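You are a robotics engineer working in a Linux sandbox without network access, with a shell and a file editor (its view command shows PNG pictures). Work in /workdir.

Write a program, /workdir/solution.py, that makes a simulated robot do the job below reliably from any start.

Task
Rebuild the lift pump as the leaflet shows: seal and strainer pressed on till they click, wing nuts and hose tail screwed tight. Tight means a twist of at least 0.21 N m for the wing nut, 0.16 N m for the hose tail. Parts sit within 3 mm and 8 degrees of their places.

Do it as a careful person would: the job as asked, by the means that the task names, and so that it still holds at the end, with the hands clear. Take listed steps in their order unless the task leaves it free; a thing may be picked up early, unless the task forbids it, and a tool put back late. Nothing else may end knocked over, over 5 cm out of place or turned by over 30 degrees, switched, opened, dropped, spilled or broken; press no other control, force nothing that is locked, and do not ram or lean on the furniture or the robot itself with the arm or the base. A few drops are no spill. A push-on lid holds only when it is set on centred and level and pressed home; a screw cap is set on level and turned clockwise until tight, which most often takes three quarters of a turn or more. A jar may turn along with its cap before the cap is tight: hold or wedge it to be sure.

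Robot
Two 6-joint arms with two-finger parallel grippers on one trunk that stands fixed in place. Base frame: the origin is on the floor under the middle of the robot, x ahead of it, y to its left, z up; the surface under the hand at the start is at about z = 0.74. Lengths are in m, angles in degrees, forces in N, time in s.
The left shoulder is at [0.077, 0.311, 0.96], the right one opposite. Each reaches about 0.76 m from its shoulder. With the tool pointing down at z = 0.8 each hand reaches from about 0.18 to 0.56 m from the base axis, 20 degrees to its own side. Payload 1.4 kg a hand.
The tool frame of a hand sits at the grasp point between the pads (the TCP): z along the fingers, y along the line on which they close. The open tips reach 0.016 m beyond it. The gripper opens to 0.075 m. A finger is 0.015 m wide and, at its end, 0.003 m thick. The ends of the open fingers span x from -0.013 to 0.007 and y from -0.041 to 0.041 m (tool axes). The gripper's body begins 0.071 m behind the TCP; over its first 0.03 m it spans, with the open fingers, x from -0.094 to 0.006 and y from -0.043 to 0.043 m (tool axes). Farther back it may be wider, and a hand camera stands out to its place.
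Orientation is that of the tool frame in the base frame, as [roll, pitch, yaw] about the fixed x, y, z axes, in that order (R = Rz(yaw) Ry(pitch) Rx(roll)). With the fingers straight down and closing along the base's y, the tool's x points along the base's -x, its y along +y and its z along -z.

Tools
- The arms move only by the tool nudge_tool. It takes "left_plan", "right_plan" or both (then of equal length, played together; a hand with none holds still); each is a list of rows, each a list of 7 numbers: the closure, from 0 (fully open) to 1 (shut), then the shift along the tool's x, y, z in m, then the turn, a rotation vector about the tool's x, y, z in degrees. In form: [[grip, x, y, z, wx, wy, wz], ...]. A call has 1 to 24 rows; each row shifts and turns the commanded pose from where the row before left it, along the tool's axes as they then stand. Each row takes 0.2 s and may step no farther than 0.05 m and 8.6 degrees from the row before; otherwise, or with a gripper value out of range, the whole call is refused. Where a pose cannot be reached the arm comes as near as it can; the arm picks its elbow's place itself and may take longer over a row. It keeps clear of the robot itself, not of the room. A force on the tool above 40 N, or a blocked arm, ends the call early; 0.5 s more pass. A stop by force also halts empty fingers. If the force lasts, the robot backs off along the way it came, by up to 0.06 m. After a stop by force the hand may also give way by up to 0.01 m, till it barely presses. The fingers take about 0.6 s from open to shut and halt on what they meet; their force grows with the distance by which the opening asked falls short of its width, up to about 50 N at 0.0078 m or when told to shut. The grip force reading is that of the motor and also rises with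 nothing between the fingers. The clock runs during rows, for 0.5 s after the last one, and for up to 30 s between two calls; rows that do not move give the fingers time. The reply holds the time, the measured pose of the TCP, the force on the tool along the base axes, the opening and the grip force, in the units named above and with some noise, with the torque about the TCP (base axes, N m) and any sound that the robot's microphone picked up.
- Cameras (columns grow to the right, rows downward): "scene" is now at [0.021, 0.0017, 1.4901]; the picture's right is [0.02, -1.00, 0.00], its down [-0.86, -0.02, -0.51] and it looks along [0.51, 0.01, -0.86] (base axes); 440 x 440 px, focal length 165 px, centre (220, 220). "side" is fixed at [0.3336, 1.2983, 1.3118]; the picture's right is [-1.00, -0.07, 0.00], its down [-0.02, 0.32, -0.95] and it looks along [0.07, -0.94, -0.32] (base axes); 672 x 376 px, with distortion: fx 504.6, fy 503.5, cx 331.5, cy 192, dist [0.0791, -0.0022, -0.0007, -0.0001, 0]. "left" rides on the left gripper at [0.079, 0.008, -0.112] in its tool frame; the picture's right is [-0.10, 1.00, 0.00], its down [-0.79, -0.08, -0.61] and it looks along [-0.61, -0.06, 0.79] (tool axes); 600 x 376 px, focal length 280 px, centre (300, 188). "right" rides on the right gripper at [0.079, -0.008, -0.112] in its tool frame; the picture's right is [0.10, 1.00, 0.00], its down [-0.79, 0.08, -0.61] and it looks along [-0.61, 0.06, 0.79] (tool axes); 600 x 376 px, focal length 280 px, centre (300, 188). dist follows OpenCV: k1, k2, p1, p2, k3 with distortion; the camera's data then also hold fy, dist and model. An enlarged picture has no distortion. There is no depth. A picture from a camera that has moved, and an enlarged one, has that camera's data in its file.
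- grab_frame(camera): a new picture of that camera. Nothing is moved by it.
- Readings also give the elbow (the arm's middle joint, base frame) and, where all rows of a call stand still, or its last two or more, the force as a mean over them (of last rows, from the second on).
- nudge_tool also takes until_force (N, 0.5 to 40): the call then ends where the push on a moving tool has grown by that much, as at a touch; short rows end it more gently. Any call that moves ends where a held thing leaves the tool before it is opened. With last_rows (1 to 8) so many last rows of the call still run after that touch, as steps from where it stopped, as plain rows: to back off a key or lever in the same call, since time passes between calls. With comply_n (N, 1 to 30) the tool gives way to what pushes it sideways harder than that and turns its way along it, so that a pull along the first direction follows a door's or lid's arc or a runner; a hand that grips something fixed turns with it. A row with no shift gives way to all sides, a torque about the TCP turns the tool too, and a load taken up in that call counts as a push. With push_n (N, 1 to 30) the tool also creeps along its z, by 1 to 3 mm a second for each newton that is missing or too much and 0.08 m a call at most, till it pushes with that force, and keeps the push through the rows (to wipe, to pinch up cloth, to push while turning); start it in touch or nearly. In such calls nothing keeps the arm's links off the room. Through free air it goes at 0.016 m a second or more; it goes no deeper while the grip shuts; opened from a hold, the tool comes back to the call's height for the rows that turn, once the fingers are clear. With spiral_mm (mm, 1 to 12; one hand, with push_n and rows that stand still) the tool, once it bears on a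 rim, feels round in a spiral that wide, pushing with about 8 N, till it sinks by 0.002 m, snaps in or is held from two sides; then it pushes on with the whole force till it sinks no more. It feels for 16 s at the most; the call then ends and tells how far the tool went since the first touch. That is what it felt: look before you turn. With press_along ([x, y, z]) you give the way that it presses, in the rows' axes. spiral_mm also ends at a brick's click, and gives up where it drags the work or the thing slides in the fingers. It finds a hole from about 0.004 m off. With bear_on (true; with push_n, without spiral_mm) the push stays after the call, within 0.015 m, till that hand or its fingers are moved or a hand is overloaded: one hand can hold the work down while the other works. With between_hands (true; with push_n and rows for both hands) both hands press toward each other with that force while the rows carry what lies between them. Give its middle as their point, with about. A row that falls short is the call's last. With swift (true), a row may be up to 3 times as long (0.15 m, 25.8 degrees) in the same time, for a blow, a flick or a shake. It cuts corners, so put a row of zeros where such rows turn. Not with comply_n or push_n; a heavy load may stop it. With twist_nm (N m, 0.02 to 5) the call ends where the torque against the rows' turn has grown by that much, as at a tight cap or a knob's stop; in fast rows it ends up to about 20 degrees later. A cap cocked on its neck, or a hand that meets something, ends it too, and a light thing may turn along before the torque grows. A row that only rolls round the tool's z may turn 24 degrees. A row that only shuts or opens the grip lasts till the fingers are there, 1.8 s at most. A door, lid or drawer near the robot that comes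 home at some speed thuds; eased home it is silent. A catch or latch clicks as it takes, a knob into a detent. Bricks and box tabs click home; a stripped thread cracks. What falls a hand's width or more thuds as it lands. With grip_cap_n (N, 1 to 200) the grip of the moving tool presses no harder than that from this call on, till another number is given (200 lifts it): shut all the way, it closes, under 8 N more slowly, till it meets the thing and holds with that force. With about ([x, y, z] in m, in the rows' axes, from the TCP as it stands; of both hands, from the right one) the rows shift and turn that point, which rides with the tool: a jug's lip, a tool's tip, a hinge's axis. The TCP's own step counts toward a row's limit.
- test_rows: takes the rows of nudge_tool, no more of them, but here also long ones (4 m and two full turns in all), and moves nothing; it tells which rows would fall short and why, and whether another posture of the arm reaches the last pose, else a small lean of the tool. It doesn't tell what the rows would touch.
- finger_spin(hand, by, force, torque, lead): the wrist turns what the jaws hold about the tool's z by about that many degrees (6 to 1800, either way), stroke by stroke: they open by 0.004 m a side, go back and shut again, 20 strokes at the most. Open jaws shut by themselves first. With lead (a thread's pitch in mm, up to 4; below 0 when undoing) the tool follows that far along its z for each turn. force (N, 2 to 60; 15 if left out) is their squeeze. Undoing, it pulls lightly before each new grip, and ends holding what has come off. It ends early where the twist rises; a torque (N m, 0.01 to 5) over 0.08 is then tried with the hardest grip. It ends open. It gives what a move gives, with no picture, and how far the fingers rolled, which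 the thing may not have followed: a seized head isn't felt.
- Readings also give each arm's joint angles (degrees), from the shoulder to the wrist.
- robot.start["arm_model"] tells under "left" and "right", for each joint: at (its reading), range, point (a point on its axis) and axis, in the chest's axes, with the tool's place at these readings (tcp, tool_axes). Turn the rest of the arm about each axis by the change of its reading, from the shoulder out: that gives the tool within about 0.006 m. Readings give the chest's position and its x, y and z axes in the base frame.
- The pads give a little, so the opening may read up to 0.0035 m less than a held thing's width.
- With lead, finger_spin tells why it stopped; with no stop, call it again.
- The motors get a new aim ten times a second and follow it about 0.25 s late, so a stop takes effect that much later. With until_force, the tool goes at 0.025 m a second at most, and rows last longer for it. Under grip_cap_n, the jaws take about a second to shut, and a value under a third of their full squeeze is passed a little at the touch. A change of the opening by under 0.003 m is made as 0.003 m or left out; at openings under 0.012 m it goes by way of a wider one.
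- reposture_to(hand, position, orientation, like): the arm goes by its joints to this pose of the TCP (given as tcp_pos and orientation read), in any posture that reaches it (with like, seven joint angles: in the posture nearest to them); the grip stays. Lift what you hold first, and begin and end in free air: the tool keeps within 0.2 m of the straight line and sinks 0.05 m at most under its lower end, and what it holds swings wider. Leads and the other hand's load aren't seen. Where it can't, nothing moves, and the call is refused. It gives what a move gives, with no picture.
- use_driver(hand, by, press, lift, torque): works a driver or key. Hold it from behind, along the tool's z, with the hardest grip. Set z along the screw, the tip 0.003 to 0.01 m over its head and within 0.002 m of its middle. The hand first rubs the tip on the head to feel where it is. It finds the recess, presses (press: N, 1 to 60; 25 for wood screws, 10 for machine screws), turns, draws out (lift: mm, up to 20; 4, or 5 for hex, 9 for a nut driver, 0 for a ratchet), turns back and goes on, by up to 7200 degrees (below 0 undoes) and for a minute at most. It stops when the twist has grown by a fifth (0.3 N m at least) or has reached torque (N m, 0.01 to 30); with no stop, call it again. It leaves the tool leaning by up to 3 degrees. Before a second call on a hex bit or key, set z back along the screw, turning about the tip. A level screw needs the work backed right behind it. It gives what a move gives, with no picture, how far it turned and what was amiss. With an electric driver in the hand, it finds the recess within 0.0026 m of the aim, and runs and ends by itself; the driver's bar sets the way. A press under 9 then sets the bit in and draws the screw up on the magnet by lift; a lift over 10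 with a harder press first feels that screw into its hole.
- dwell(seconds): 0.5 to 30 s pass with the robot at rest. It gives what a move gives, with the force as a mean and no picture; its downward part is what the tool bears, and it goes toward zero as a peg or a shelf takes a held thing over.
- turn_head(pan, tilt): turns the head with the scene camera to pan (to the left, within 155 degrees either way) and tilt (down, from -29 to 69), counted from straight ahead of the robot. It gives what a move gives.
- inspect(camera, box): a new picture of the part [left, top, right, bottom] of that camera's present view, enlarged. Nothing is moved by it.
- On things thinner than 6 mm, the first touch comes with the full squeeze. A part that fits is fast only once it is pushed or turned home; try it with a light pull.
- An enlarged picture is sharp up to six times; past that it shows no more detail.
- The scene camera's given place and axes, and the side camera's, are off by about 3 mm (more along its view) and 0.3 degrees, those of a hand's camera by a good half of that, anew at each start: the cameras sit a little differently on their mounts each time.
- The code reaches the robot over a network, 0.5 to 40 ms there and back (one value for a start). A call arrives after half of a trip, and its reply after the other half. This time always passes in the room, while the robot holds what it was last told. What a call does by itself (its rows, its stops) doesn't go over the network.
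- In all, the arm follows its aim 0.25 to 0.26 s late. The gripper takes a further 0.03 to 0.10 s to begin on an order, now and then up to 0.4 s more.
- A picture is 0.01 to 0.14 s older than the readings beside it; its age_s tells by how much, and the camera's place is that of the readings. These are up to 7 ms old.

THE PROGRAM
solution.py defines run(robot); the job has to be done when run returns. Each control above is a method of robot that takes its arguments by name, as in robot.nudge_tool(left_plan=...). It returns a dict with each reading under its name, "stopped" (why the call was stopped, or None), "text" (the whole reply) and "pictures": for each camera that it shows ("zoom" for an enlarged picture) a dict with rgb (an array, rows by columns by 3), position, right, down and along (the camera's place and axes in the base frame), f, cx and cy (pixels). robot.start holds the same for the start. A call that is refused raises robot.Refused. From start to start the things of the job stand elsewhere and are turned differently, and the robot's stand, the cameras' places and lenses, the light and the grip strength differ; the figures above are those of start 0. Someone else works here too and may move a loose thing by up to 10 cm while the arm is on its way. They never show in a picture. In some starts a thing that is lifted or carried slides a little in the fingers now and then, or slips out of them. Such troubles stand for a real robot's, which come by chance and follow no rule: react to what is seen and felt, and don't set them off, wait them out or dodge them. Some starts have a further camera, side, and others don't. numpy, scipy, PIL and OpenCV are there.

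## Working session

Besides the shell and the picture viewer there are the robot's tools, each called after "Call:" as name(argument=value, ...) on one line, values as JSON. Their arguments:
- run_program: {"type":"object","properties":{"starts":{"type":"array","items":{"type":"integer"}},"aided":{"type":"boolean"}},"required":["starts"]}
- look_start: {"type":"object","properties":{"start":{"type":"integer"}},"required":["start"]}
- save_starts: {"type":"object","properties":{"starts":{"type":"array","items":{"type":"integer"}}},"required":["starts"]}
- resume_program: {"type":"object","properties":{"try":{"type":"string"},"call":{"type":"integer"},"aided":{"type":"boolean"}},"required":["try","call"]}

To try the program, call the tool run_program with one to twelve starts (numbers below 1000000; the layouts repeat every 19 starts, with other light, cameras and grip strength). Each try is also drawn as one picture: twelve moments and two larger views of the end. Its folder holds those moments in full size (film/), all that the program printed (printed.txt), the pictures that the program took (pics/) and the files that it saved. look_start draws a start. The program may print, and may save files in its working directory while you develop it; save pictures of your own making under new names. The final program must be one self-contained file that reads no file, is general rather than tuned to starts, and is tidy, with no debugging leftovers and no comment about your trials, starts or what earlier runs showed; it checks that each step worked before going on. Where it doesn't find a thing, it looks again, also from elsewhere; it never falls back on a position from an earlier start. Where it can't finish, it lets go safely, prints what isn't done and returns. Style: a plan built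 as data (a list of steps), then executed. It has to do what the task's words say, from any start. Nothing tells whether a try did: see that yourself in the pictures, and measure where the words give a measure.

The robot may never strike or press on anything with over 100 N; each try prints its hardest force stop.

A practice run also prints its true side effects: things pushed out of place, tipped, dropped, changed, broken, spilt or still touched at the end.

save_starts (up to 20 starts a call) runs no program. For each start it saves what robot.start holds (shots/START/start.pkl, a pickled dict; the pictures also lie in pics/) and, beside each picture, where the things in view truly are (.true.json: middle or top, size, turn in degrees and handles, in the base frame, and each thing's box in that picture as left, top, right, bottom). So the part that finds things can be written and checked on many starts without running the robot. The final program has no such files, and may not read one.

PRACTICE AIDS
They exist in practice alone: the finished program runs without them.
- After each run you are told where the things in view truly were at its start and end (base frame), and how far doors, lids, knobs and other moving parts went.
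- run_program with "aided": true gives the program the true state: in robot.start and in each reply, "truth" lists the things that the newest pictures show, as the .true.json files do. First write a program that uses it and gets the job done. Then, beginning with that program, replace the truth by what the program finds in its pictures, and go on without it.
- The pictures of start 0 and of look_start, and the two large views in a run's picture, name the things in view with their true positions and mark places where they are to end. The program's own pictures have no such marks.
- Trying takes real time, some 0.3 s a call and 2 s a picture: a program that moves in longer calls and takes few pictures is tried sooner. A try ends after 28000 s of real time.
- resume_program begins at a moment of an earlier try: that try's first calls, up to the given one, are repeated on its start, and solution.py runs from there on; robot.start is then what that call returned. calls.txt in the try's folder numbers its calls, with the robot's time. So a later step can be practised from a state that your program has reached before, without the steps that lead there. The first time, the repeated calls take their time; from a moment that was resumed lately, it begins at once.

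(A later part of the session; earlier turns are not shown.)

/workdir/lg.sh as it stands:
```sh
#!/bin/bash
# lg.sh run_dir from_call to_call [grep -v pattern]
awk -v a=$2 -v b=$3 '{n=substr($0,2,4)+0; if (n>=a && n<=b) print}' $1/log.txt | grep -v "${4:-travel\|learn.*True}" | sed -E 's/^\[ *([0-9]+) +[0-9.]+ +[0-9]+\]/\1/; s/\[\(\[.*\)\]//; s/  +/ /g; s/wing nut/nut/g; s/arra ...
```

```bash
cd /workdir; for s in 95 97 99 100 102 104 105 106 110 111 112 113; do echo "=== $s  $(tail -1 runs/044_start$s/log.txt)"; awk '/ choose /{c=$0} /TAKE|SET DOWN|PUT ON|SCREW|PRESS|LOCATE|RECOVER/{p=$0} /STEP/{st=$0} /!!/{print "  " substr(st,20,22) "|" substr(p,20,75) "|" substr($0,1,110); if ($0 ~ /left the tool|missed/) print "        " substr(c,20,170)}' runs/044_start$s/log.txt; done | sed 's/  */ /g' | cut -c1-230
```

```text
=== 95 [1196 1598.5 4788] END
 STEP 4 wing nut again| SCREW|[ 350 484.7 1559] !! run Stopped stopped in row 8 (right hand): the torque grew by the amount asked; t
 STEP 4 wing nut again| SCREW|[ 380 530.3 1823] !! run Stopped stopped in row 10 (right hand): the torque grew by the amount asked; 
 STEP 4 wing nut again| SCREW|[ 396 546.4 1914] !! run Stopped stopped in row 5 (right hand): the torque grew by the amount asked; t
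 STEP 5 wing nut again| SET DOWN|[ 438 595.4 2057] !! run Stopped stopped in row 3 (right hand): the held thing left the tool; the comm
 choose ('right', 'p [578.1 -43.7 772.4] yaw 60 tilt 35 side -0', 'w 27/43', array([ 3, 0, 11]), 'detour', 'rough', 'c36 1.2s')
 STEP 5 wing nut again| TAKE wing nut mid [ 637.6 -161.3 745.8] tilt 118 yaw 56|[ 457 628.9 2111] !! run Stopped stopped in row 4 (right hand): the held thing left the tool; the comma
 choose ('right', 'p [ 632. -163.1 755.4] yaw -0 tilt 35 side 0', 'w 28/44', array([ 0. , 0. , 13.5]), 'detour', 'rough', 'c48 1.1s')
 STEP 5 wing nut again| SCREW|[ 642 929.1 2966] !! run Stopped stopped in row 6 (left hand): the torque grew by the amount asked; th
 STEP 5 wing nut again| SCREW|[ 669 957.8 3123] !! run Stopped stopped in row 8 (left hand): the torque grew by the amount asked; th
 STEP 5 wing nut again| SCREW|[ 696 985.0 3268] !! run Stopped stopped in row 5 (left hand): the torque grew by the amount asked; th
 STEP 5 wing nut again| SCREW|[ 737 1023.9 3486] !! run Stopped stopped in row 4 (left hand): the torque grew by the amount asked; th
 STEP 5 wing nut again| SCREW|[ 787 1066.5 3694] !! run Stopped stopped in row 3 (left hand): the torque grew by the amount asked; th
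 STEP 6 wing nut again| SCREW|[ 941 1287.8 4096] !! run Stopped stopped in row 18 (left hand): the torque grew by the amount asked; t
 STEP 6 wing nut again| SCREW|[ 966 1326.6 4220] !! run Stopped stopped in row 20 (left hand): the torque grew by the amount asked; t
 STEP 6 wing nut again| SCREW|[ 981 1345.0 4294] !! run Stopped stopped in row 16 (left hand): the torque grew by the amount asked; t
 STEP 6 wing nut again| SCREW|[1000 1362.8 4373] !! run Stopped stopped in row 2 (left hand): the torque grew by the amount asked; th
 STEP 9 hose tail agai| SCREW|[1170 1575.0 4735] !! run Stopped stopped in row 4 (left hand): the torque grew by the amount asked; th
=== 97 [ 938 1326.0 3538] END
 STEP 4 wing nut again| SCREW|[ 287 413.4 1289] !! run Stopped stopped in row 17 (right hand): the torque grew by the amount asked; 
 STEP 5 wing nut again| TAKE wing nut mid [406. 27.5 763.4] tilt 0 yaw 33|[ 356 499.3 1464] !! take Trouble the fingers missed the wing nut 
 choose ('right', 'p [402.1 24.9 769.9] yaw 33 tilt 30 side 0', 'w 14/30', array([ 1, 0, 11]), 'direct', '', 'c4 0.4s')
 STEP 5 wing nut again| SCREW|[ 424 595.9 1716] !! run Stopped the arm fell short 
 STEP 5 wing nut again| SCREW|[ 440 621.8 1756] !! run Stopped the arm fell short 
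 STEP 5 wing nut again| SCREW|[ 537 786.4 2233] !! run Stopped stopped in row 8 (right hand): the torque grew by the amount asked; t
 STEP 5 wing nut again| SCREW|[ 567 812.4 2340] !! run Stopped stopped in row 2 (right hand): the torque grew by the amount asked; t
 STEP 6 wing nut again| TAKE wing nut mid [ 448.4 -344. 746.9] tilt 89 yaw 69|[ 604 855.3 2494] !! run Stopped stopped in row 2 (right hand): the held thing left the tool; the comma
 choose ('right', 'p [ 451.6 -348.1 759.4] yaw -21 tilt -19 side 12', 'w 29/35', array([-3. , 0. , 12.5]), 'detour', '', 'c34 1.7s')
 STEP 6 wing nut again| SCREW|[ 693 1034.6 2898] !! run Stopped stopped in row 9 (right hand): the torque grew by the amount asked; t
 STEP 6 wing nut again| SCREW|[ 725 1081.2 3037] !! run Stopped stopped in row 3 (right hand): the torque grew by the amount asked; t
 STEP 7 strainer again| LOCATE strainer|[ 756 1107.6 3096] !! carry_out Trouble the strainer is not where it was 
 STEP 9 hose tail agai| SCREW|[ 911 1302.8 3480] !! run Stopped stopped in row 6 (left hand): the torque grew by the amount asked; th
=== 99 [1041 1558.2 3863] END
 STEP 4 wing nut again| SCREW|[ 296 438.1 1322] !! run Stopped stopped in row 11 (right hand): the torque grew by the amount asked; 
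 STEP 5 wing nut again| TAKE wing nut mid [ 346.3 -121.5 761.2] tilt 91 yaw 46|[ 359 521.0 1509] !! run Stopped stopped in row 4 (right hand): the held thing left the tool; the comma
 choose ('right', 'p [ 347.5 -124.1 772.5] yaw -44 tilt -21 side 5', 'w 29/45', array([-4.5, 0. , 10.5]), 'detour', '', 'c31 0.4s')
 STEP 5 wing nut again| SET DOWN|[ 382 558.0 1569] !! run Stopped stopped in row 6 (right hand): the held thing left the tool; the comma
 choose ('right', 'p [ 294.3 -221.1 758.6] yaw 120 tilt -1 side -3', 'w 29/39', array([ 1, 0, 11]), 'detour', '', 'c36 0.7s')
 STEP 5 wing nut again| SET DOWN|[ 411 606.0 1687] !! run Stopped stopped in row 16 (right hand): the held thing left the tool; the com
 choose ('right', 'p [ 354.8 -125.8 772.5] yaw -46 tilt -21 side 5', 'w 29/45', array([-4.5, 0. , 10.5]), 'detour', '', 'c35 1.3s')
 STEP 5 wing nut again| SCREW|[ 573 884.5 2356] !! run Stopped stopped in row 4 (left hand): the torque grew by the amount asked; th
 STEP 5 wing nut again| SCREW|[ 625 963.1 2663] !! run Stopped stopped in row 9 (left hand): the torque grew by the amount asked; th
 STEP 6 wing nut again| TAKE wing nut mid [ 377.7 -110.3 761.3] tilt 94 yaw 90|[ 660 1007.2 2765] !! run Stopped stopped in row 4 (right hand): the held thing left the tool; the comma
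 choose ('right', 'p [ 379.1 -110.6 772.3] yaw 1 tilt -14 side 2', 'w 29/45', array([-4.5, 0. , 10.5]), 'detour', '', 'c31 0.4s')
 STEP 6 wing nut again| SCREW|[ 809 1268.1 3320] !! run Stopped stopped in row 6 (left hand): the torque grew by the amount asked; th
 STEP 9 hose tail agai| PUT ON|[ 991 1478.6 3700] !! run Stopped stopped in row 4 (left hand): the held thing left the tool; the comman
 choose ('left', 'p [ 378.3 -106.4 785.8] yaw -64 tilt 20 side 0', 'w 16/32', array([-3.5, 0. , 6. ]), 'direct', '', 'c1 0.1s')
 STEP 9 hose tail agai| SCREW|[1019 1537.4 3821] !! run Stopped stopped in row 23 (left hand): the torque grew by the amount asked; t
=== 100 [1021 1539.8 3857] END
 STEP 4 wing nut again| SCREW|[ 313 470.7 1494] !! run Stopped stopped in row 5 (right hand): the torque grew by the amount asked; t
 STEP 5 wing nut again| TAKE wing nut mid [496.5 -57.2 760.3] tilt 91 yaw 165|[ 355 519.6 1636] !! run Stopped stopped in row 3 (right hand): the held thing left the tool; the comma
 choose ('right', 'p [497.2 -54.9 771.6] yaw 75 tilt 19 side 1', 'w 29/45', array([ 3, 0, 11]), 'detour', '', 'c38 0.3s')
 STEP 5 wing nut again| LOCATE wing nut|[ 379 564.2 1685] !! carry_out Trouble the place of the wing nut stays in doubt 
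 STEP 5 wing nut again| TAKE wing nut mid [371.8 182.5 760.9] tilt 90 yaw -104|[ 421 631.7 1797] !! run Stopped stopped in row 1 (left hand): the held thing left the tool; the comma
 choose ('left', 'p [361.1 184.7 768.7] yaw -14 tilt 50 side 3', 'w 29/45', array([ 1, 0, 11]), 'detour', '', 'c22 0.3s')
 STEP 5 wing nut again| SET DOWN|[ 469 702.5 1937] !! run Stopped stopped in row 2 (left hand): the held thing left the tool; the comman
 choose ('left', 'p [362.5 225.4 769.9] yaw -43 tilt 40 side 2', 'w 29/45', array([ 1, 0, 11]), 'detour', '', 'c30 0.4s')
 STEP 5 wing nut again| SCREW|[ 593 931.3 2519] !! run Stopped stopped in row 3 (left hand): the torque grew by the amount asked; th
 STEP 6 wing nut again| SCREW|[ 804 1268.3 3215] !! run Stopped stopped in row 4 (right hand): the torque grew by the amount asked; t
 STEP 6 wing nut again| SCREW|[ 841 1324.0 3410] !! run Stopped stopped in row 8 (right hand): the torque grew by the amount asked; t
 STEP 9 hose tail agai| SCREW|[ 999 1518.7 3815] !! run Stopped stopped in row 22 (left hand): the torque grew by the amount asked; t
=== 102 [ 794 1187.6 3293] END
 STEP 4 wing nut again| SCREW|[ 307 475.5 1529] !! run Stopped stopped in row 16 (left hand): the torque grew by the amount asked; t
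 STEP 5 wing nut again| SCREW|[ 463 732.5 2193] !! run Stopped stopped in row 18 (left hand): the torque grew by the amount asked; t
 STEP 6 wing nut again| SET DOWN|[ 504 780.0 2329] !! run Stopped stopped in row 5 (left hand): the held thing left the tool; the comman
 choose ('left', 'p [440.3 74.5 769.3] yaw -41 tilt -3 side -0', 'w 29/45', array([-2, 0, 9]), 'detour', '', 'c34 0.3s')
 STEP 6 wing nut again| SCREW|[ 597 954.6 2794] !! run Stopped stopped in row 17 (right hand): the torque grew by the amount asked; 
 STEP 9 hose tail agai| SCREW|[ 772 1167.2 3243] !! run Stopped stopped in row 24 (left hand): the torque grew by the amount asked; t
=== 104 [ 950 1310.3 3649] END
 STEP 4 wing nut again| SCREW|[ 346 479.2 1538] !! run Stopped stopped in row 10 (left hand): the torque grew by the amount asked; t
 STEP 4 wing nut again| SCREW|[ 360 492.5 1581] !! run Stopped stopped in row 3 (left hand): the torque grew by the amount asked; th
 STEP 5 wing nut again| SCREW|[ 541 764.5 2301] !! run Stopped stopped in row 9 (left hand): the torque grew by the amount asked; th
 STEP 6 wing nut again| SET DOWN|[ 613 852.4 2533] !! run Stopped stopped in row 2 (right hand): the held thing left the tool; the comma
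 choose ('right', 'p [ 412.1 -181.3 771.4] yaw -45 tilt -24 side -2', 'w 29/45', array([-4.5, 0. , 10.5]), 'detour', '', 'c30 0.4s')
 STEP 6 wing nut again| SCREW|[ 699 1002.5 2898] !! run Stopped stopped in row 17 (left hand): the torque grew by the amount asked; t
 STEP 6 wing nut again| SCREW|[ 725 1031.3 3015] !! run Stopped stopped in row 16 (left hand): the torque grew by the amount asked; t
 STEP 6 wing nut again| SCREW|[ 730 1034.9 3043] !! run Stopped stopped in row 1 (left hand): the force on the tool passed its limit
 STEP 6 wing nut again| SCREW|[ 751 1075.9 3156] !! run Stopped stopped in row 17 (left hand): the torque grew by the amount asked; t
 STEP 6 wing nut again| SCREW|[ 756 1079.6 3185] !! run Stopped stopped in row 1 (left hand): the force on the tool passed its limit
 STEP 6 wing nut again| SCREW|[ 772 1103.6 3235] !! run Stopped stopped in row 2 (left hand): the torque grew by the amount asked; th
 STEP 9 hose tail agai| SCREW|[ 929 1291.2 3607] !! run Stopped stopped in row 3 (left hand): the torque grew by the amount asked; th
=== 105 [ 869 1246.5 3403] END
 STEP 4 wing nut again| SCREW|[ 319 474.6 1500] !! run Stopped stopped in row 15 (right hand): the torque grew by the amount asked; 
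 STEP 4 wing nut again| SCREW|[ 341 494.1 1575] !! run Stopped stopped in row 2 (right hand): the torque grew by the amount asked; t
 STEP 5 wing nut again| SCREW|[ 521 769.5 2296] !! run Stopped stopped in row 10 (right hand): the torque grew by the amount asked; 
 STEP 6 wing nut again| SCREW|[ 648 985.5 2859] !! run Stopped stopped in row 19 (right hand): the torque grew by the amount asked; 
 STEP 9 hose tail agai| PUT ON|[ 776 1122.0 3124] !! check_under Trouble the poppet is not home 
 STEP 9 hose tail agai| SCREW|[ 849 1228.5 3364] !! run Stopped stopped in row 7 (left hand): the torque grew by the amount asked; th
=== 106 [ 916 1275.7 3638] END
 STEP 4 wing nut again| SCREW|[ 272 388.6 1213] !! run Stopped stopped in row 16 (right hand): the torque grew by the amount asked; 
 STEP 4 wing nut again| SCREW|[ 294 412.2 1353] !! run Stopped stopped in row 17 (right hand): the torque grew by the amount asked; 
 STEP 4 wing nut again| SCREW|[ 316 437.0 1506] !! run Stopped stopped in row 16 (right hand): the torque grew by the amount asked; 
 STEP 5 wing nut again| SET DOWN|[ 356 487.0 1616] !! run Stopped stopped in row 4 (left hand): the held thing left the tool; the comma
 choose ('left', 'p [424.8 -97.2 769.3] yaw -18 tilt 40 side -2', 'w 29/45', array([ 1, 0, 11]), 'detour', '', 'c29 1.5s')
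 STEP 5 wing nut again| SCREW|[ 481 692.4 2074] !! run Stopped stopped in row 5 (left hand): the torque grew by the amount asked; th
 STEP 5 wing nut again| SCREW|[ 508 722.2 2204] !! run Stopped stopped in row 5 (left hand): the torque grew by the amount asked; th
 STEP 5 wing nut again| SCREW|[ 545 768.7 2395] !! run Stopped stopped in row 5 (left hand): the torque grew by the amount asked; th
 STEP 5 wing nut again| SCREW|[ 572 796.9 2514] !! run Stopped stopped in row 4 (left hand): the torque grew by the amount asked; th
 STEP 6 wing nut again| SCREW|[ 713 1023.9 3048] !! run Stopped stopped in row 18 (left hand): the torque grew by the amount asked; t
 STEP 6 wing nut again| SCREW|[ 718 1027.5 3080] !! run Stopped stopped in row 1 (left hand): the force on the tool passed its limit
 STEP 6 wing nut again| SCREW|[ 734 1056.9 3155] !! run Stopped stopped in row 20 (left hand): the torque grew by the amount asked; t
 STEP 6 wing nut again| SCREW|[ 745 1072.2 3216] !! run Stopped stopped in row 17 (left hand): the torque grew by the amount asked; t
 STEP 9 hose tail agai| SCREW|[ 896 1256.0 3598] !! run Stopped stopped in row 23 (left hand): the torque grew by the amount asked; t
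=== 110 [ 772 1013.5 3212] END
 STEP 4 wing nut again| SCREW|[ 341 465.8 1437] !! run Stopped stopped in row 4 (right hand): the torque grew by the amount asked; t
 STEP 4 wing nut again| SCREW|[ 368 492.0 1608] !! run Stopped stopped in row 6 (right hand): the torque grew by the amount asked; t
 STEP 4 wing nut again| SCREW|[ 402 526.4 1823] !! run Stopped stopped in row 8 (right hand): the torque grew by the amount asked; t
 STEP 4 wing nut again| SCREW|[ 429 551.3 1987] !! run Stopped stopped in row 5 (right hand): the torque grew by the amount asked; t
 STEP 4 wing nut again| SCREW|[ 456 580.2 2167] !! run Stopped stopped in row 8 (right hand): the torque grew by the amount asked; t
 STEP 4 wing nut again| SCREW|[ 468 592.0 2214] !! run Stopped stopped in row 3 (right hand): the torque grew by the amount asked; t
 STEP 5 wing nut again| SCREW|[ 656 873.5 2980] !! run Stopped stopped in row 3 (left hand): the torque grew by the amount asked; th
 STEP 5 wing nut again| SCREW|[ 689 901.4 3062] !! run Stopped stopped in row 2 (left hand): the torque grew by the amount asked; th
 STEP 6 wing nut again| TAKE wing nut mid [ 630.6 -246.6 760.9] tilt 90 yaw -77|[ 724 936.8 3139] !! run Stopped stopped in row 1 (right hand): the held thing left the tool; the comm
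 choose ('right', 'p [ 621.3 -248.3 770. ] yaw 13 tilt 40 side -2', 'w 29/45', array([ 1, 0, 11]), 'detour', '', 'c29 0.2s')
 STEP 6 wing nut again| LOCATE wing nut|[ 733 947.8 3151] !! carry_out Trouble the wing nut cannot be got at 
 STEP 6 wing nut again| LOCATE wing nut|[ 739 957.3 3160] !! carry_out Trouble the wing nut cannot be got at 
 STEP 6 wing nut again| LOCATE wing nut|[ 745 967.3 3169] !! carry_out Trouble the wing nut cannot be got at 
 STEP 6 wing nut again| LOCATE wing nut|[ 751 977.2 3179] !! carry_out Trouble the wing nut cannot be got at 
 STEP 6 wing nut again| LOCATE wing nut|[ 757 987.2 3189] !! carry_out Trouble the wing nut cannot be got at 
 STEP 6 wing nut again| LOCATE wing nut|[ 763 997.2 3198] !! carry_out Trouble the wing nut cannot be got at 
 STEP 6 wing nut again| LOCATE wing nut|[ 769 1007.1 3208] !! carry_out Trouble the wing nut cannot be got at 
=== 111 [ 908 1563.0 3743] END
 STEP 4 wing nut again| SET DOWN|[ 203 289.4 866] !! run Stopped stopped in row 4 (left hand): the held thing left the tool; the comma
 choose ('left', 'p [475.9 110.1 769.9] yaw -81 tilt -11 side -3', 'w 29/45', array([-2, 0, 9]), 'detour', '', 'c28 0.3s')
 STEP 4 wing nut again| SET DOWN|[ 228 333.4 965] !! run Stopped stopped in row 2 (right hand): the force on the tool passed its limit 
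 STEP 4 wing nut again| TAKE wing nut mid [330.7 -80.6 760.7] tilt 92 yaw -24|[ 255 376.8 1071] !! run Stopped stopped in row 3 (right hand): the held thing left the tool; the comma
 choose ('right', 'p [326.6 -89.4 769.4] yaw 67 tilt 42 side -2', 'w 29/45', array([ 1, 0, 11]), 'detour', '', 'c31 0.5s')
 STEP 4 wing nut again| TAKE wing nut mid [320.8 -91.9 760.7] tilt 116 yaw -65|[ 286 438.6 1195] !! run Stopped stopped in row 3 (right hand): the held thing left the tool; the comma
 choose ('right', 'p [316.2 -95.8 772.2] yaw 25 tilt 26 side 8', 'w 29/45', array([ 3, 0, 13]), 'detour', '', 'c38 0.8s')
 STEP 4 wing nut again| TAKE wing nut mid [318.4 -93.3 759.4] tilt 119 yaw -69|[ 318 506.4 1302] !! run Stopped stopped in row 4 (left hand): the held thing left the tool; the comman
 choose ('left', 'p [313.4 -95.6 771. ] yaw -159 tilt 1 side -1', 'w 29/45', array([ 3, 0, 13]), 'detour', '', 'c35 0.3s')
 STEP 4 wing nut again| SCREW|[ 494 832.3 2275] !! run Stopped stopped in row 5 (left hand): the torque grew by the amount asked; th
 STEP 5 wing nut again| LOCATE wing nut|[ 544 905.5 2480] !! run Stopped the arm fell short 
 STEP 5 wing nut again| SET DOWN|[ 633 1081.1 2826] !! run Stopped stopped in row 2 (left hand): the held thing left the tool; the comman
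 choose ('left', 'p [371.1 280.8 771.6] yaw 76 tilt -23 side 2', 'w 29/45', array([-4.5, 0. , 10.5]), 'detour', '', 'c31 0.9s')
 STEP 5 wing nut again| SCREW|[ 729 1253.1 3309] !! run Stopped stopped in row 20 (left hand): the torque grew by the amount asked; t
 STEP 5 wing nut again| SCREW|[ 755 1277.4 3394] !! run Stopped stopped in row 3 (left hand): the torque grew by the amount asked; th
 STEP 6 wing nut again| LOCATE wing nut|[ 798 1340.8 3492] !! run Stopped the arm fell short 
 STEP 6 wing nut again| RECOVER|[ 800 1342.5 3494] !! recover Refused it found no way there; nothing moved Traceback (most recent call last):
 STEP 6 wing nut again| LOCATE wing nut|[ 827 1396.1 3563] !! run Stopped the arm fell short 
 STEP 6 wing nut again| TAKE wing nut mid [178.8 78.9 749.1] tilt 99 yaw -93|[ 863 1465.5 3642] !! take Trouble the fingers missed the wing nut 
 choose ('right', 'p [180.8 78.6 758.8] yaw 0 tilt -11 side 2', 'w 29/45', array([ 3, 0, 11]), 'detour', '', 'c58 2.0s')
 STEP 6 wing nut again| LOCATE wing nut|[ 871 1477.4 3656] !! carry_out Trouble the wing nut cannot be got at 
 STEP 6 wing nut again| LOCATE wing nut|[ 877 1491.5 3669] !! carry_out Trouble the wing nut cannot be got at 
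 STEP 6 wing nut again| LOCATE wing nut|[ 883 1506.8 3682] !! carry_out Trouble the wing nut cannot be got at 
 STEP 6 wing nut again| LOCATE wing nut|[ 903 1556.9 3739] !! run Stopped the arm fell short 
=== 112 [ 853 1260.7 3503] END
 STEP 4 wing nut again| SCREW|[ 273 402.9 1185] !! run Stopped stopped in row 16 (right hand): the torque grew by the amount asked; 
 STEP 4 wing nut again| SCREW|[ 295 427.1 1332] !! run Stopped stopped in row 16 (right hand): the torque grew by the amount asked; 
 STEP 4 wing nut again| SCREW|[ 317 450.8 1485] !! run Stopped stopped in row 16 (right hand): the torque grew by the amount asked; 
 STEP 5 wing nut again| TAKE wing nut mid [ 362.4 -298.9 746.6] tilt 91 yaw -180|[ 364 501.4 1660] !! take Trouble the fingers missed the wing nut 
 choose ('right', 'p [ 362.9 -298.2 757.7] yaw 90 tilt -11 side 2', 'w 29/45', array([-4.5, 0. , 10.5]), 'detour', '', 'c30 0.8s')
 STEP 5 wing nut again| SCREW|[ 454 673.4 2249] !! run Stopped stopped in row 7 (left hand): the torque grew by the amount asked; th
 STEP 5 wing nut again| SCREW|[ 478 700.0 2371] !! run Stopped stopped in row 10 (left hand): the torque grew by the amount asked; t
 STEP 6 wing nut again| LOCATE wing nut|[ 511 746.2 2498] !! carry_out Trouble the wing nut is not where it was 
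 STEP 6 wing nut again| SCREW|[ 657 1015.3 3018] !! run Stopped stopped in row 17 (left hand): the torque grew by the amount asked; t
 STEP 9 hose tail agai| SCREW|[ 827 1235.7 3439] !! run Stopped stopped in row 23 (left hand): the torque grew by the amount asked; t
=== 113 [ 881 1250.7 3313] END
 STEP 4 wing nut again| SCREW|[ 312 451.6 1343] !! run Stopped stopped in row 16 (right hand): the torque grew by the amount asked; 
 STEP 4 wing nut again| SCREW|[ 334 474.8 1481] !! run Stopped stopped in row 11 (right hand): the torque grew by the amount asked; 
 STEP 5 wing nut again| SCREW|[ 452 657.4 1950] !! run Stopped stopped in row 17 (right hand): the torque grew by the amount asked; 
 STEP 5 wing nut again| SCREW|[ 475 691.4 2110] !! run Stopped stopped in row 19 (right hand): the torque grew by the amount asked; 
 STEP 6 wing nut again| SCREW|[ 609 915.7 2716] !! run Stopped stopped in row 15 (right hand): the torque grew by the amount asked; 
 STEP 9 hose tail agai| PUT ON|[ 734 1047.8 2950] !! run Stopped stopped in row 5 (left hand): the held thing left the tool; the comma
 choose ('left', 'p [319.9 245.9 786.5] yaw -10 tilt 10 side -0', 'w 16/32', array([-3.5, 0. , 6. ]), 'direct', '', 'c1 0.2s')
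 STEP 9 hose tail agai| PUT ON|[ 792 1120.8 3043] !! check_under Trouble the poppet is not home 
 STEP 9 hose tail agai| SCREW|[ 861 1231.8 3275] !! run Stopped stopped in row 23 (left hand): the torque grew by the amount asked; t
```

```bash
cd /workdir && W=230 ./lg.sh runs/044_start110 700 740; echo; W=230 ./lg.sh runs/044_start111 780 908 "learn"
```

```text
701 on seat nut True 0.30 [ -0.32 1.21 1.2 0.55 1.27 113.68] .3] yaw 19 tilt 45 side -0 [] o121
703 lag 1.65 twist 0.26 open 28.0 wring 0.16
704 lag 1.61 twist 0.35 open 28.0 wring 0.15
705 lag 1.79 twist 0.32 open 28.0 wring 0.20
706 lag 2.05 twist 0.38 open 28.0 wring 0.26
707 lag 2.40 twist 0.65 open 28.0 wring 0.35
708 lag 0.13 twist 0.05 open 28.0 wring -0.22
709 lag 0.06 twist -0.02 open 42.0 wring -0.24
709 tighten 0.3513889383121135
712 on seat nut True 0.33 [-0.06 0.37 0.32 -0.42 -0.62 78.2 ] 9.6] yaw 5 tilt 46 side -0 [] o122
712 STEP 6 nut again 0
712 LOCATE nut
716 sight True nut mid [ 630. -246.7 760.8] tilt 89 yaw -76 moved [ -0.34 2.47 -0.34 -28.92 -5.27 4.03] ['0.31/0.47/0.44', '0.48/0.61/0.66'] [] o123
716 choose ('right', 'p [ 621. -248.9 770. ] yaw 14 tilt 39 side -0', 'w 29/45', ([ 1, 0, 11]), 'detour', '', 'c28 0.2s')
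719 sight True nut mid [ 630.6 -246.6 760.9] tilt 90 yaw -77 moved [ 0.62 0.07 0.35 -1.77 -1.51 -0.79] ['0.43/0.53/0.57'] o124
719 choose ('right', 'p [ 621.3 -248.3 770. ] yaw 13 tilt 40 side -2', 'w 29/45', ([ 1, 0, 11]), 'detour', '', 'c29 0.2s')
719 TAKE nut mid [ 630.6 -246.6 760.9] tilt 90 yaw -77
722 sight True nut mid [ 630.4 -246.9 760.9] tilt 90 yaw -77 moved [-0.22 -0.31 0.02 0.6 -0.02 0.08] ['0.41/0.34/0.41'] o125
724 <nudge_tool {'grip_cap_n': 18}> stopped in row 1 (right hand): the held thing left the tool; the commanded pose is now the measured one
724 !! run Stopped stopped in row 1 (right hand): the held thing left the tool; the commanded pose is now the measured one 
724 RECOVER
729 STEP 6 nut again 1
729 LOCATE nut
733 sight True nut mid [ 709.5 -237.7 749.5] tilt 0 yaw 133 moved [ 69.88 7.05 -21. 115.85 39.23 -121. ] ['0.07/0.00/-0.14', '0.43/0.25/0.36'] [] o126
733 choose None
733 !! carry_out Trouble the nut cannot be got at 
733 RECOVER
736 STEP 6 nut again 2
736 LOCATE nut
739 sight True nut mid [ 710.4 -237.5 749.5] tilt 0 yaw 134 moved [ 0.94 0.25 -0.03 0.04 -0.4 0.65] ['0.34/0.22/0.27', '0.34/0.22/0.27'] [] o127
739 choose None
739 !! carry_out Trouble the nut cannot be got at 
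739 RECOVER

784 SURVEY board [354.26 15.98 754. ] -0.2 leaflet [547. 1.] -5 o138
784 strainer mid [520.8 -34.4 751. ] tilt 180 yaw -1
784 hose tail mid [472.6 327. 757.8] tilt 1 yaw -2
784 poppet mid [314.6 361.7 759. ] tilt 0 yaw -5
784 nut mid [190.5 172.3 746.4] tilt 116 yaw -108
784 runners-up [('strainer', ([233., 75., 770.])), ('hose tail', ([269., 250., 781.])), ('hose tail', ([266., 187., 779.])), ('nut', ([191., 315., 746.])), ('nut', ([190., 91., 746.]))]
784 travel left p [214.2 177.4 838.4] yaw 16 tilt -10 side 0
788 sight False nut mid [190.5 172.3 746.4] tilt 116 yaw -108 moved [0. 0. 0. 0. 0. 0.] ['0.02/0.43/0.47', '0.14/0.41/0.48'] [] o139
788 travel left p [226.5 333.1 833.3] yaw 27 tilt -20 side 0
791 sight False nut mid [190.8 315.5 746.3] tilt 117 yaw -77 moved [0. 0. 0. 0. 0. 0.] ['0.14/0.41/0.48', '0.01/0.00/-0.18'] [] o140
791 travel left p [214.6 92.5 838.6] yaw 2 tilt -10 side 0
795 sight True nut mid [173.8 97.2 747.2] tilt 96 yaw -91 moved [-14.97 4.5 -2.45 -7.12 19.99 -10.82] ['0.04/0.45/0.50', '0.35/0.40/0.65'] [] o141
795 choose ('right', 'p [176.7 97.2 757.9] yaw -0 tilt -20 side 0', 'w 29/45', ([ 3, 0, 13]), 'detour', 'rough', 'c52 1.7s')
796 travel right p [176.7 97.2 802.9] yaw -0 tilt -20 side 0
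798 <nudge_tool {}> right hand out of reach, approached as far as the arm can: row 19 (row 19: the arm would meet the robot's body; short by 0.003 m and 1.0 degrees)
798 !! run Stopped the arm fell short 
798 RECOVER
800 !! recover Refused it found no way there; nothing moved Traceback (most recent call last):
800 RECOVER
804 STEP 6 nut again 1
804 LOCATE nut
804 travel left p [213.2 99.1 867.9] yaw -0 tilt -20 side 0
808 sight False nut mid [173.8 97.2 747.2] tilt 96 yaw -91 moved [0. 0. 0. 0. 0. 0.] ['0.08/0.41/0.20', '0.28/0.23/0.21'] [] o142
816 SURVEY board [354.26 15.98 754. ] -0.2 leaflet [547. 0.] -5 o143
816 strainer mid [520.9 -34.4 751. ] tilt 180 yaw -2
816 hose tail mid [472.5 327. 757.8] tilt 1 yaw -0
816 poppet mid [314.5 361.8 759. ] tilt 0 yaw -5
816 nut mid [190.5 166.2 746.4] tilt 116 yaw -108
816 runners-up [('strainer', ([234., 102., 770.])), ('hose tail', ([274., 255., 771.])), ('nut', ([190., 102., 746.])), ('nut', ([191., 315., 746.]))]
816 travel left p [192.9 181.3 907. ] yaw -86 tilt -0 side 0
820 sight False nut mid [190.5 166.2 746.4] tilt 116 yaw -108 moved [0. 0. 0. 0. 0. 0.] ['0.23/0.47/0.38', '0.01/0.00/-0.18'] [] o144
820 travel left p [214.1 94.8 838.6] yaw -16 tilt -10 side 0
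824 sight True nut mid [173. 135.2 749.5] tilt 96 yaw -90 moved [-15.9 35.95 -0.01 3.6 19.88 17.97] ['0.04/0.32/0.37', '0.30/0.39/0.58'] [] o145
824 choose ('right', 'p [177.9 135.2 759.9] yaw -0 tilt -24 side 0', 'w 29/45', ([ 3, 0, 13]), 'detour', '', 'c53 1.6s')
825 travel right p [177.9 135.2 804.9] yaw -0 tilt -24 side 0
827 <nudge_tool {}> right hand out of reach, approached as far as the arm can: row 22 (row 22: the arm would meet the robot's body; short by 0.003 m and 1.0 degrees)
827 !! run Stopped the arm fell short 
827 RECOVER
832 STEP 6 nut again 2
832 LOCATE nut
832 travel right p [180.4 92.7 903.5] yaw 95 tilt 10 side 0
835 sight False nut mid [173. 135.2 749.5] tilt 96 yaw -90 moved [0. 0. 0. 0. 0. 0.] ['0.30/0.39/0.58', '0.02/0.00/-0.21'] [] o146
843 SURVEY board [354.26 15.98 754. ] -0.2 leaflet [547. 1.] -5 o147
843 strainer mid [521. -34.4 751. ] tilt 180 yaw -2
843 hose tail mid [472.6 326.9 757.8] tilt 1 yaw -5
843 poppet mid [314.5 361.8 759. ] tilt 0 yaw -5
843 nut mid [189.2 325.6 747. ] tilt 112 yaw -87
843 runners-up [('strainer', ([233., 71., 770.])), ('nut', ([190., 170., 746.])), ('nut', ([190., 75., 746.]))]
843 travel left p [223.9 307.3 833.3] yaw -29 tilt -20 side 0
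846 sight False nut mid [189.2 325.6 747. ] tilt 112 yaw -87 moved [0. 0. 0. 0. 0. 0.] ['0.21/0.45/0.36', '0.01/0.00/-0.23'] [] o148
846 travel left p [187.2 158.8 907.4] yaw -125 tilt -10 side 0
849 sight False nut mid [190.5 170.4 746.4] tilt 116 yaw -108 moved [0. 0. 0. 0. 0. 0.] ['0.01/0.00/-0.23', '0.01/0.00/-0.18'] [] o149
849 travel left p [214.9 74.1 838.6] yaw 0 tilt -10 side 0
853 sight True nut mid [178.8 78.9 749.1] tilt 99 yaw -93 moved [-10.08 6.84 0.01 -11.38 19.18 12.54] ['0.05/0.37/0.39', '0.31/0.41/0.60'] [] o150
853 choose ('right', 'p [180.8 78.6 758.8] yaw 0 tilt -11 side 2', 'w 29/45', ([ 3, 0, 11]), 'detour', '', 'c58 2.0s')
854 travel right p [180.8 78.6 803.8] yaw 0 tilt -11 side 2
857 choose ('right', 'p [180.8 78.6 758.8] yaw 0 tilt -11 side 2', 'w 29/45', ([ 3, 0, 11]), 'detour', '', 'c58 2.0s')
857 TAKE nut mid [178.8 78.9 749.1] tilt 99 yaw -93
860 sight False nut mid [178.8 78.9 749.1] tilt 99 yaw -93 moved [0. 0. 0. 0. 0. 0.] ['0.00/0.00/-1.00'] o152
863 grip right 0.0 -> 0.0
863 !! take Trouble the fingers missed the nut 
863 RECOVER
867 STEP 6 nut again 3
867 LOCATE nut
867 travel left p [179.6 94.2 908.8] yaw -82 tilt -0 side 0
871 sight True nut mid [161.7 44. 747.3] tilt 88 yaw -90 moved [-16.94 -34.85 -3.54 -1.76 10.54 0.16] ['0.06/0.19/-0.03', '0.49/0.52/0.55'] [] o153
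871 choose None
871 !! carry_out Trouble the nut cannot be got at 
871 RECOVER
874 STEP 6 nut again 4
874 LOCATE nut
874 travel left p [174.9 55.8 907. ] yaw -128 tilt -0 side 0
877 sight True nut mid [150.7 79.6 749.3] tilt 76 yaw -86 moved [-11.26 35.51 -0.02 -0.19 12.47 -0.1 ] ['0.43/0.28/0.32', '0.43/0.35/0.39'] [] o154
877 choose None
877 !! carry_out Trouble the nut cannot be got at 
877 RECOVER
880 STEP 6 nut again 5
880 LOCATE nut
880 travel left p [189. 100.6 903.3] yaw -147 tilt 10 side 0
883 sight True nut mid [139.7 77.8 751.3] tilt 64 yaw -83 moved [-11.7 -1.83 0.07 0.62 12.1 -0.24] ['0.43/0.35/0.39', '0.41/0.10/0.13'] [] o155
883 choose None
883 !! carry_out Trouble the nut cannot be got at 
883 RECOVER
886 STEP 6 nut again 6
886 LOCATE nut
887 travel right p [205.6 54.4 895.1] yaw 158 tilt 20 side 0
890 sight False nut mid [139.7 77.8 751.3] tilt 64 yaw -83 moved [0. 0. 0. 0. 0. 0.] ['0.41/0.10/0.13', '0.26/0.00/-0.09'] [] o156
898 SURVEY board [354.26 15.98 754. ] -0.2 leaflet [547. 0.] -5 o157
898 strainer mid [520.9 -34.4 751. ] tilt 180 yaw -5
898 hose tail mid [472.6 326.9 757.8] tilt 1 yaw -5
898 poppet mid [314.5 361.7 759. ] tilt 0 yaw -5
898 nut mid [189.2 324.1 746.9] tilt 112 yaw -87
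898 runners-up [('strainer', ([233., 77., 770.])), ('hose tail', ([270., 251., 780.])), ('nut', ([191., 372., 746.])), ('nut', ([190., 47., 746.]))]
898 travel left p [193.3 335.7 908. ] yaw 70 tilt -10 side 0
901 sight True nut mid [167.7 313.3 747.3] tilt 92 yaw -91 moved [-20.81 -10.99 -2.83 -19.3 19.42 -5.2 ] ['0.05/0.55/0.30', '0.40/0.35/0.52'] [] o158
901 choose ('left', 'p [173.3 312.8 757.3] yaw -0 tilt -28 side 2', 'w 29/39', ([ 3, 0, 13]), 'detour', '', 'c92 1.2s')
902 travel left p [173.3 312.8 802.3] yaw -0 tilt -28 side 2
903 <nudge_tool {}> left hand out of reach, approached as far as the arm can: row 11 (row 11: the arm would meet the robot's body; short by 0.022 m and 1.0 degrees)
903 !! run Stopped the arm fell short 
903 RECOVER
908 END
```

```bash
cd /workdir && cat dev/arm.py; cat t68.py
```

```text
# ---------------------------------------------------------------- one arm, calibrated by its own camera

FULL_OPENING, HARD = 75.0, 200.0
FRICTION = np.array([0.15, 0.33, 0.25, 0.2, 0.22, 0.22])
STIFFNESS = np.array([70, 70, 70, 14, 10, 10.0])
ELBOW_KNEES = np.array([66, 56, 46])
# What parts the true pose from the reading: joint offsets, sag under weight, backlash, the stand, the
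# camera's mount, a rest that holds only near the present posture, and a drift as the elbow stretches.
ERROR_MEAN = np.r_[[0] * 6, 0, 0.02, 0, 0.3, 0.6, 0, -0.15, -0.04, -0.01, -0.03, -0.06, -0.06, [0] * 27]
ERROR_SPREAD = np.r_[1, 1, 1, 3.5, 2, 2, 0, 0.06, 0.1, 0.3, 0.6, 0.8, [0.04] * 6, 14, 7, 5, 0.7, 1, 0.7,
                     [1.6] * 3, [0.2] * 3, [0.45] * 3, [0.08] * 3, [0.25, 0.15, 0.06] * 3]
MOUNT, REST = slice(24, 30), slice(30, 36)


class Trouble(Exception):
    """A step that went otherwise than planned."""


class Stopped(Trouble):
    """A move that ended early."""


class Arm:
    """Poses given to it and told by it are the true ones of the fingers, in the bench's frame."""

    def __init__(self, robot, hand):
        self.robot, self.hand = robot, hand
        self.chain = Chain(robot.start, hand)
        self.view = robot.start['pictures'][hand]
        self.lens = inv(read_pose(robot.start, hand)) @ camera_pose(self.view)
        self.error, self.cov = ERROR_MEAN.copy(), np.diag(ERROR_SPREAD ** 2)
        self.q = self.aim = self.chain.inverse(read_pose(robot.start, hand))
        self.way, self.trim = np.zeros(6), np.zeros(6)
        self.closure, self.cap, self.adrift = 0.0, HARD, False
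        self.wood, self.held, self.heard = None, None, ''
        self.note(robot.start)

    def tool(self, q=None, error=None):
        q, error = self.q if q is None else q, self.error if error is None else error
        offset, sag, slack, stand, _, rest = error[:36].reshape(6, 6)
        T = self.chain.forward(q + offset + sag * self.chain.load(q + offset) + slack * self.way)
        T = moved(self.chain.base, stand) @ inv(self.chain.base) @ T @ moved(np.eye(4), rest)
        return shifted(T, np.maximum(ELBOW_KNEES - q[2], 0) @ error[36:].reshape(3, 3))

    def mount(self, error=None):
        return moved(np.eye(4), (self.error if error is None else error)[MOUNT]) @ self.lens

    def camera(self, error=None):
        return self.tool(None, error) @ self.mount(error)

    def rough_joints(self, T, rounds=1):
        """Joint readings for one tool pose or an array of them, but for sag and backlash."""
        offset, _, _, stand, _, rest = self.error[:36].reshape(6, 6)
        level = self.chain.base @ inv(moved(self.chain.base, stand))
        T, drift = T @ inv(moved(np.eye(4), rest)), np.zeros(np.shape(T))
        for _ in range(rounds + 1):
            q = self.chain.inverse(level @ (T - drift)) - offset
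            drift[..., :3, 3] = np.maximum(ELBOW_KNEES - q[..., 2:3], 0) @ self.error[36:].reshape(3, 3)
            if not drift.any():
                break
        return q

    def joints(self, T, way=None):
        offset, sag, slack = self.error[:18].reshape(3, 6)
        q = self.rough_joints(T, 6)
        if np.isnan(q).any():
            raise Trouble('a pose is out of reach')
        return q - sag * self.chain.load(q + offset) - slack * (self.way if way is None else way)

    def note(self, reply):
        """Take in the readings of a reply."""
        q = self.chain.inverse(read_pose(reply, self.hand))
        if np.isnan(q).any():
            q = np.array(reply[self.hand + '_joint angles'])[JOINTS]
        decay = np.ones(len(self.error))
        decay[REST] = np.exp(-norm(q - self.q) / 25)
        self.error = self.error * decay
        self.cov = self.cov * np.outer(decay, decay) + np.diag((1 - decay ** 2) * ERROR_SPREAD ** 2)
        self.q, self.opening = q, reply[self.hand + '_opening'] * 1000
        self.twist = reply[self.hand + '_wrist_torque'][2]
        self.heard += str(reply.get('heard') or '')
        return reply

    def rows(self, path, pace):
        """Rows that lead the motors' aim through path: joint angles, or a number for a new opening."""
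        rows, limit = [], np.array([49.5, 8.55]) * pace
        for goal in path:
            if np.isscalar(goal):
                self.closure, goal = float(np.clip(1 - goal / FULL_OPENING, 0, 1)), self.aim
            for count in range(1, 200):
                poses = [self.chain.forward(q) for q in np.linspace(self.aim, goal, count + 1)]
                steps = np.array([gap(np.eye(4), inv(a) @ b) for a, b in zip(poses, poses[1:])]).round(5)
                if (norm(steps.reshape(-1, 2, 3)) < limit).all() and np.abs(goal - self.aim).max() < 14 * pace * count:
                    break
            rows += [[self.closure, *(step[:3] / 1000).tolist(), *step[3:].tolist()] for step in steps]
            self.way, self.aim = np.clip(self.way + (goal - self.aim) / FRICTION, -1, 1), goal
        return rows

    def run(self, path, pace=1.0, squeeze=None, **options):
        """Aim the motors along path at a pace of up to 3; squeeze sets the grip's limit in N."""
        rows = self.rows(path, pace)
        if pace > 1:
            options['swift'] = True
        if squeeze not in (None, self.cap):
            options['grip_cap_n'] = self.cap = squeeze
        for first in range(0, len(rows), 24):
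            reply = self.note(self.robot.nudge_tool(**{self.hand + '_plan': rows[first:first + 24]}, **options))
            if reply['stopped'] or 'short' in reply['text']:
                miss = norm(gap(self.tool(), self.tool(self.aim)).reshape(2, 3)).max()
                self.aim, self.adrift = self.q, True
                if reply['stopped'] or miss > 6:
                    raise Stopped(reply['stopped'] or 'the arm fell short')
                return

    def regain(self):
        """In free air: make the motors' aim known again after a call that ended early."""
        if self.adrift:
            T, self.adrift = self.chain.forward(self.aim), False
            self.note(self.robot.reposture_to(
                hand=self.hand, position=(T[:3, 3] / 1000).tolist(),
                orientation=Rotation.from_matrix(T[:3, :3]).as_euler('xyz', degrees=True).tolist()))

    def ahead(self, path):
        """The aims that bring the joints through path, ahead of it by what friction takes."""
        way, q, aims = self.way, self.q, []
        for goal in path:
            if not np.isscalar(goal):
                way, q = np.clip(way + (goal - q) / FRICTION, -1, 1), goal
                goal = goal + FRICTION * way
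            aims.append(goal)
        return aims

    def follow(self, path, pace=1.0):
        """Bring the joints through path and come to rest gently."""
        last = path[-1] - [self.q, *path][-2]
        size = np.abs(last).max()
        brakes = [path[-1] - last * short / size for short in (1.3, 0.4) if size > 1.5 * short]
        self.run(self.ahead([*path[:-1], *brakes, path[-1]]), pace)

    def glide(self, T, step=25.0):
        """Go to T in a straight line."""
        start = self.tool()
        d = gap(start, T)
        count = int(max(norm(d[:3]) / step, norm(d[3:]) / 8)) + 1
        self.follow([self.joints(moved(start, d * i / count)) for i in range(1, count + 1)])

    def settle(self, T, within=0.7, tries=5):
        """Come down on T, each joint from one side, again and again till the tool is within so many mm."""
        drop = self.joints(T) - self.joints(shifted(T, 8 * EZ))
        way = np.where(np.abs(drop) > 0.1, np.sign(drop), 1)
        run_up = way * np.maximum(np.abs(drop), (0.6, 0.9, 0.9, 0.9, 0.9, 0.9))
        self.trim = np.clip(self.trim, -0.3, 0.4)
        for failures in range(tries):
            goal = self.joints(T, way)
            aim = goal + (FRICTION + self.trim) * way
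            self.run([aim - run_up * share - 2 * FRICTION * way * (share == 1) for share in (1, 1, 0.6, 0.3, 0)])
            miss = norm(gap(self.tool(), T)[:3] * (1, 1, 0.5))
            self.trim = np.clip(self.trim + (0.4 if miss < 1.5 else 0.7) * (goal - self.q) * way, -1.2, 1.2)
            if miss < within + 0.1 * failures:
                break

    def lead(self, force):
        """How far the aim must lead the joints for the tool to exert a force."""
        here = self.chain.forward(self.q)
        J = np.array([gap(here, self.chain.forward(self.q + d))[:3] / 0.01 for d in 0.01 * np.eye(6)])
        return np.degrees(J @ np.degrees(force) / 1000 / STIFFNESS)

    def wringing(self):
        """The clockwise torque about the vertical that the hand surely exerts: by its last joint's lag and by the reading."""
        lag = np.radians((self.aim - self.q)[5] - 1) * STIFFNESS[5]
        return min(lag / -self.tool()[2, 2], self.twist + 0.08)

    def lower(self, depth):
        """Move the motors' aim straight down, gently."""
        T = self.tool()
        lag, count = self.aim - self.joints(T), int(abs(depth) / 3) + 2
        self.run([lag + self.joints(shifted(T, -depth * EZ * i / count)) for i in range(1, count + 1)])

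    def relax(self):
        """Stop pushing and twisting."""
        self.run([self.q], 0.5)

    def grip(self, opening, squeeze=HARD):
        self.run([opening], squeeze=squeeze)

    def let_go(self, opening):
        self.relax()
        self.grip(opening)
        self.regain()

    def look(self, point=None, radius=0.0):
        """A picture by the hand's camera, enlarged to a ball round point if one is given."""
        here = Picture(self.view, self.camera())
        half = 0 if point is None else np.clip(radius * here.f / max(here.local(point)[2], 60), 31, 188)
        if point is None or half == 188:
            shot = self.robot.grab_frame(camera=self.hand)['pictures'][self.hand]
        else:
            half = half * here.size / here.size[1]
            middle = np.clip(here.project(point), half, here.size - half)
            box = np.round(np.r_[middle - half, middle + half]).astype(int).tolist()
            shot = self.robot.inspect(camera=self.hand, box=box)['pictures']['zoom']
        q = self.chain.inverse(camera_pose(shot) @ inv(self.lens))
        self.q = self.q if np.isnan(q).any() else q
        return Picture(shot, self.camera(), self.wood)

    def learn(self, pictures, shape, T, place, others=(), least=0.4):
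        """Correct the arm's errors by pictures of a shape known to be at T; place(error) is the camera's pose."""
        at = place(self.error)
        pictures = [picture.but(at=at) for picture in pictures]

        def seeming(error):
            return gap(T, at @ inv(place(error)) @ T)

        H = np.array([seeming(self.error + d) / 0.01 for d in 0.01 * np.eye(len(self.error))]).T
        widest = min(pictures, key=lambda picture: picture.f)
        surprise = np.zeros(len(self.error))
        surprise[REST] = 5, 5, 5, 0.5, 0.5, 0.5
        for cov, needed in ((self.cov, least), (self.cov + np.diag(surprise ** 2), least + 0.1)):
            S = H @ cov @ H.T + spread(0.02, 0.005)
            doubt = np.sqrt(np.trace(S[:3, :3])) * widest.f / norm(T[:3, 3] - at[:3, 3])
            guess = T
            if doubt > 3:
                rolls = (0,) if doubt < 20 else (-6, -4, -2, 0, 2, 4, 6)
                guesses = [moved(T, np.r_[0, 0, 0, at[:3, 2] * a]) for a in rolls]
                found = search(widest.shrunk(3), shape, guesses, min(doubt, 27), others)
                guess = fit([widest], shape, found[0][1], T, S, others, (8, 5, 3)).T if found else T
            result = fit(pictures, shape, guess, T, S, others, (8, 5, 3, 3))
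            d, weight = gap(T, result.T), np.linalg.inv(S)
            if result.share > needed and d @ weight @ d < 50:
                gain = cov @ H.T @ weight
                for _ in range(3):
                    self.error = self.error + gain @ (d - seeming(self.error))
                self.cov = cov - gain @ (S - np.linalg.inv(result.info + weight)) @ gain.T
                return True
        return False
import sys,re,glob; sys.path.insert(0,'/workdir/dev')
from off import *
rows=[]
for f in sorted(g for g in glob.glob('runs/0*_start*/log.txt') if int(g[5:8])>=int(sys.argv[1])):
    L=open(f).read().split('\n'); ch=None
    for i,l in enumerate(L):
        if ' choose (' in l: ch=l
        if 'TAKE wing nut' in l and ch:
            m=re.search(r"\('(\w+)', 'p \[(.*?)\] yaw (\S+) tilt (\S+) side (\S+)', 'w (\d+)/(\d+)', array\(\[(.*?)\]\)",ch)
            spot=[float(x) for x in m[8].split(',')]
            nt=int(re.search(r'tilt (\d+)',l)[1]); res='ok'; op=''; held=''; roll=99; stage='grip'; ops=[]
            for k in L[i+1:i+90]:
                if ' sight ' in k and not op and roll==99:
                    T=loads(open(f[:-7]+re.search(r'o\d\d\d_\w+',k)[0]+'.pkl','rb').read())['T'][0]; roll=abs(np.degrees(np.arcsin(T[2,0]))); z=apply(T,NUT.middle)[2]
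                if ' grip ' in k and not op: op=k.split('->')[1].strip(); stage='lift'
                if '!!' in k: res='FAIL@%s '%stage+('left' if 'left the tool' in k else k.split('!!')[1][:30]); break
                if ' held ' in k and not held:
                    stage='carry'; held=' '.join('%.0f'%float(x) for x in (re.search(r'\[([^\]]*?)\] open',k) or [0,''])[1].split())
                if 'set down ' in k or 'feel_in' in k: break
            rows.append((int(m[6])>20, nt>105, roll>9, int(m[4]), 'nt%d roll%.0f x%.0f d%.1f t%s s%s %s %s %s %s op %s %s | %s'%(nt,roll,spot[0],16-spot[2],m[4],m[5],f[5:-8].replace('_start','/'),l[1:5],'R' if 'rough' in ch else '', 'D' if 'direct' in ch else '', op,res,held)))
last=None
for r in sorted(rows):
    if r[0]:
        if r[:3]!=last: print('---', r[:3]); last=r[:3]
        print(r[4])
print(sum(not r[0] for r in rows), [r[4] for r in rows if not r[0] and 'FAIL' in r[4]])
```

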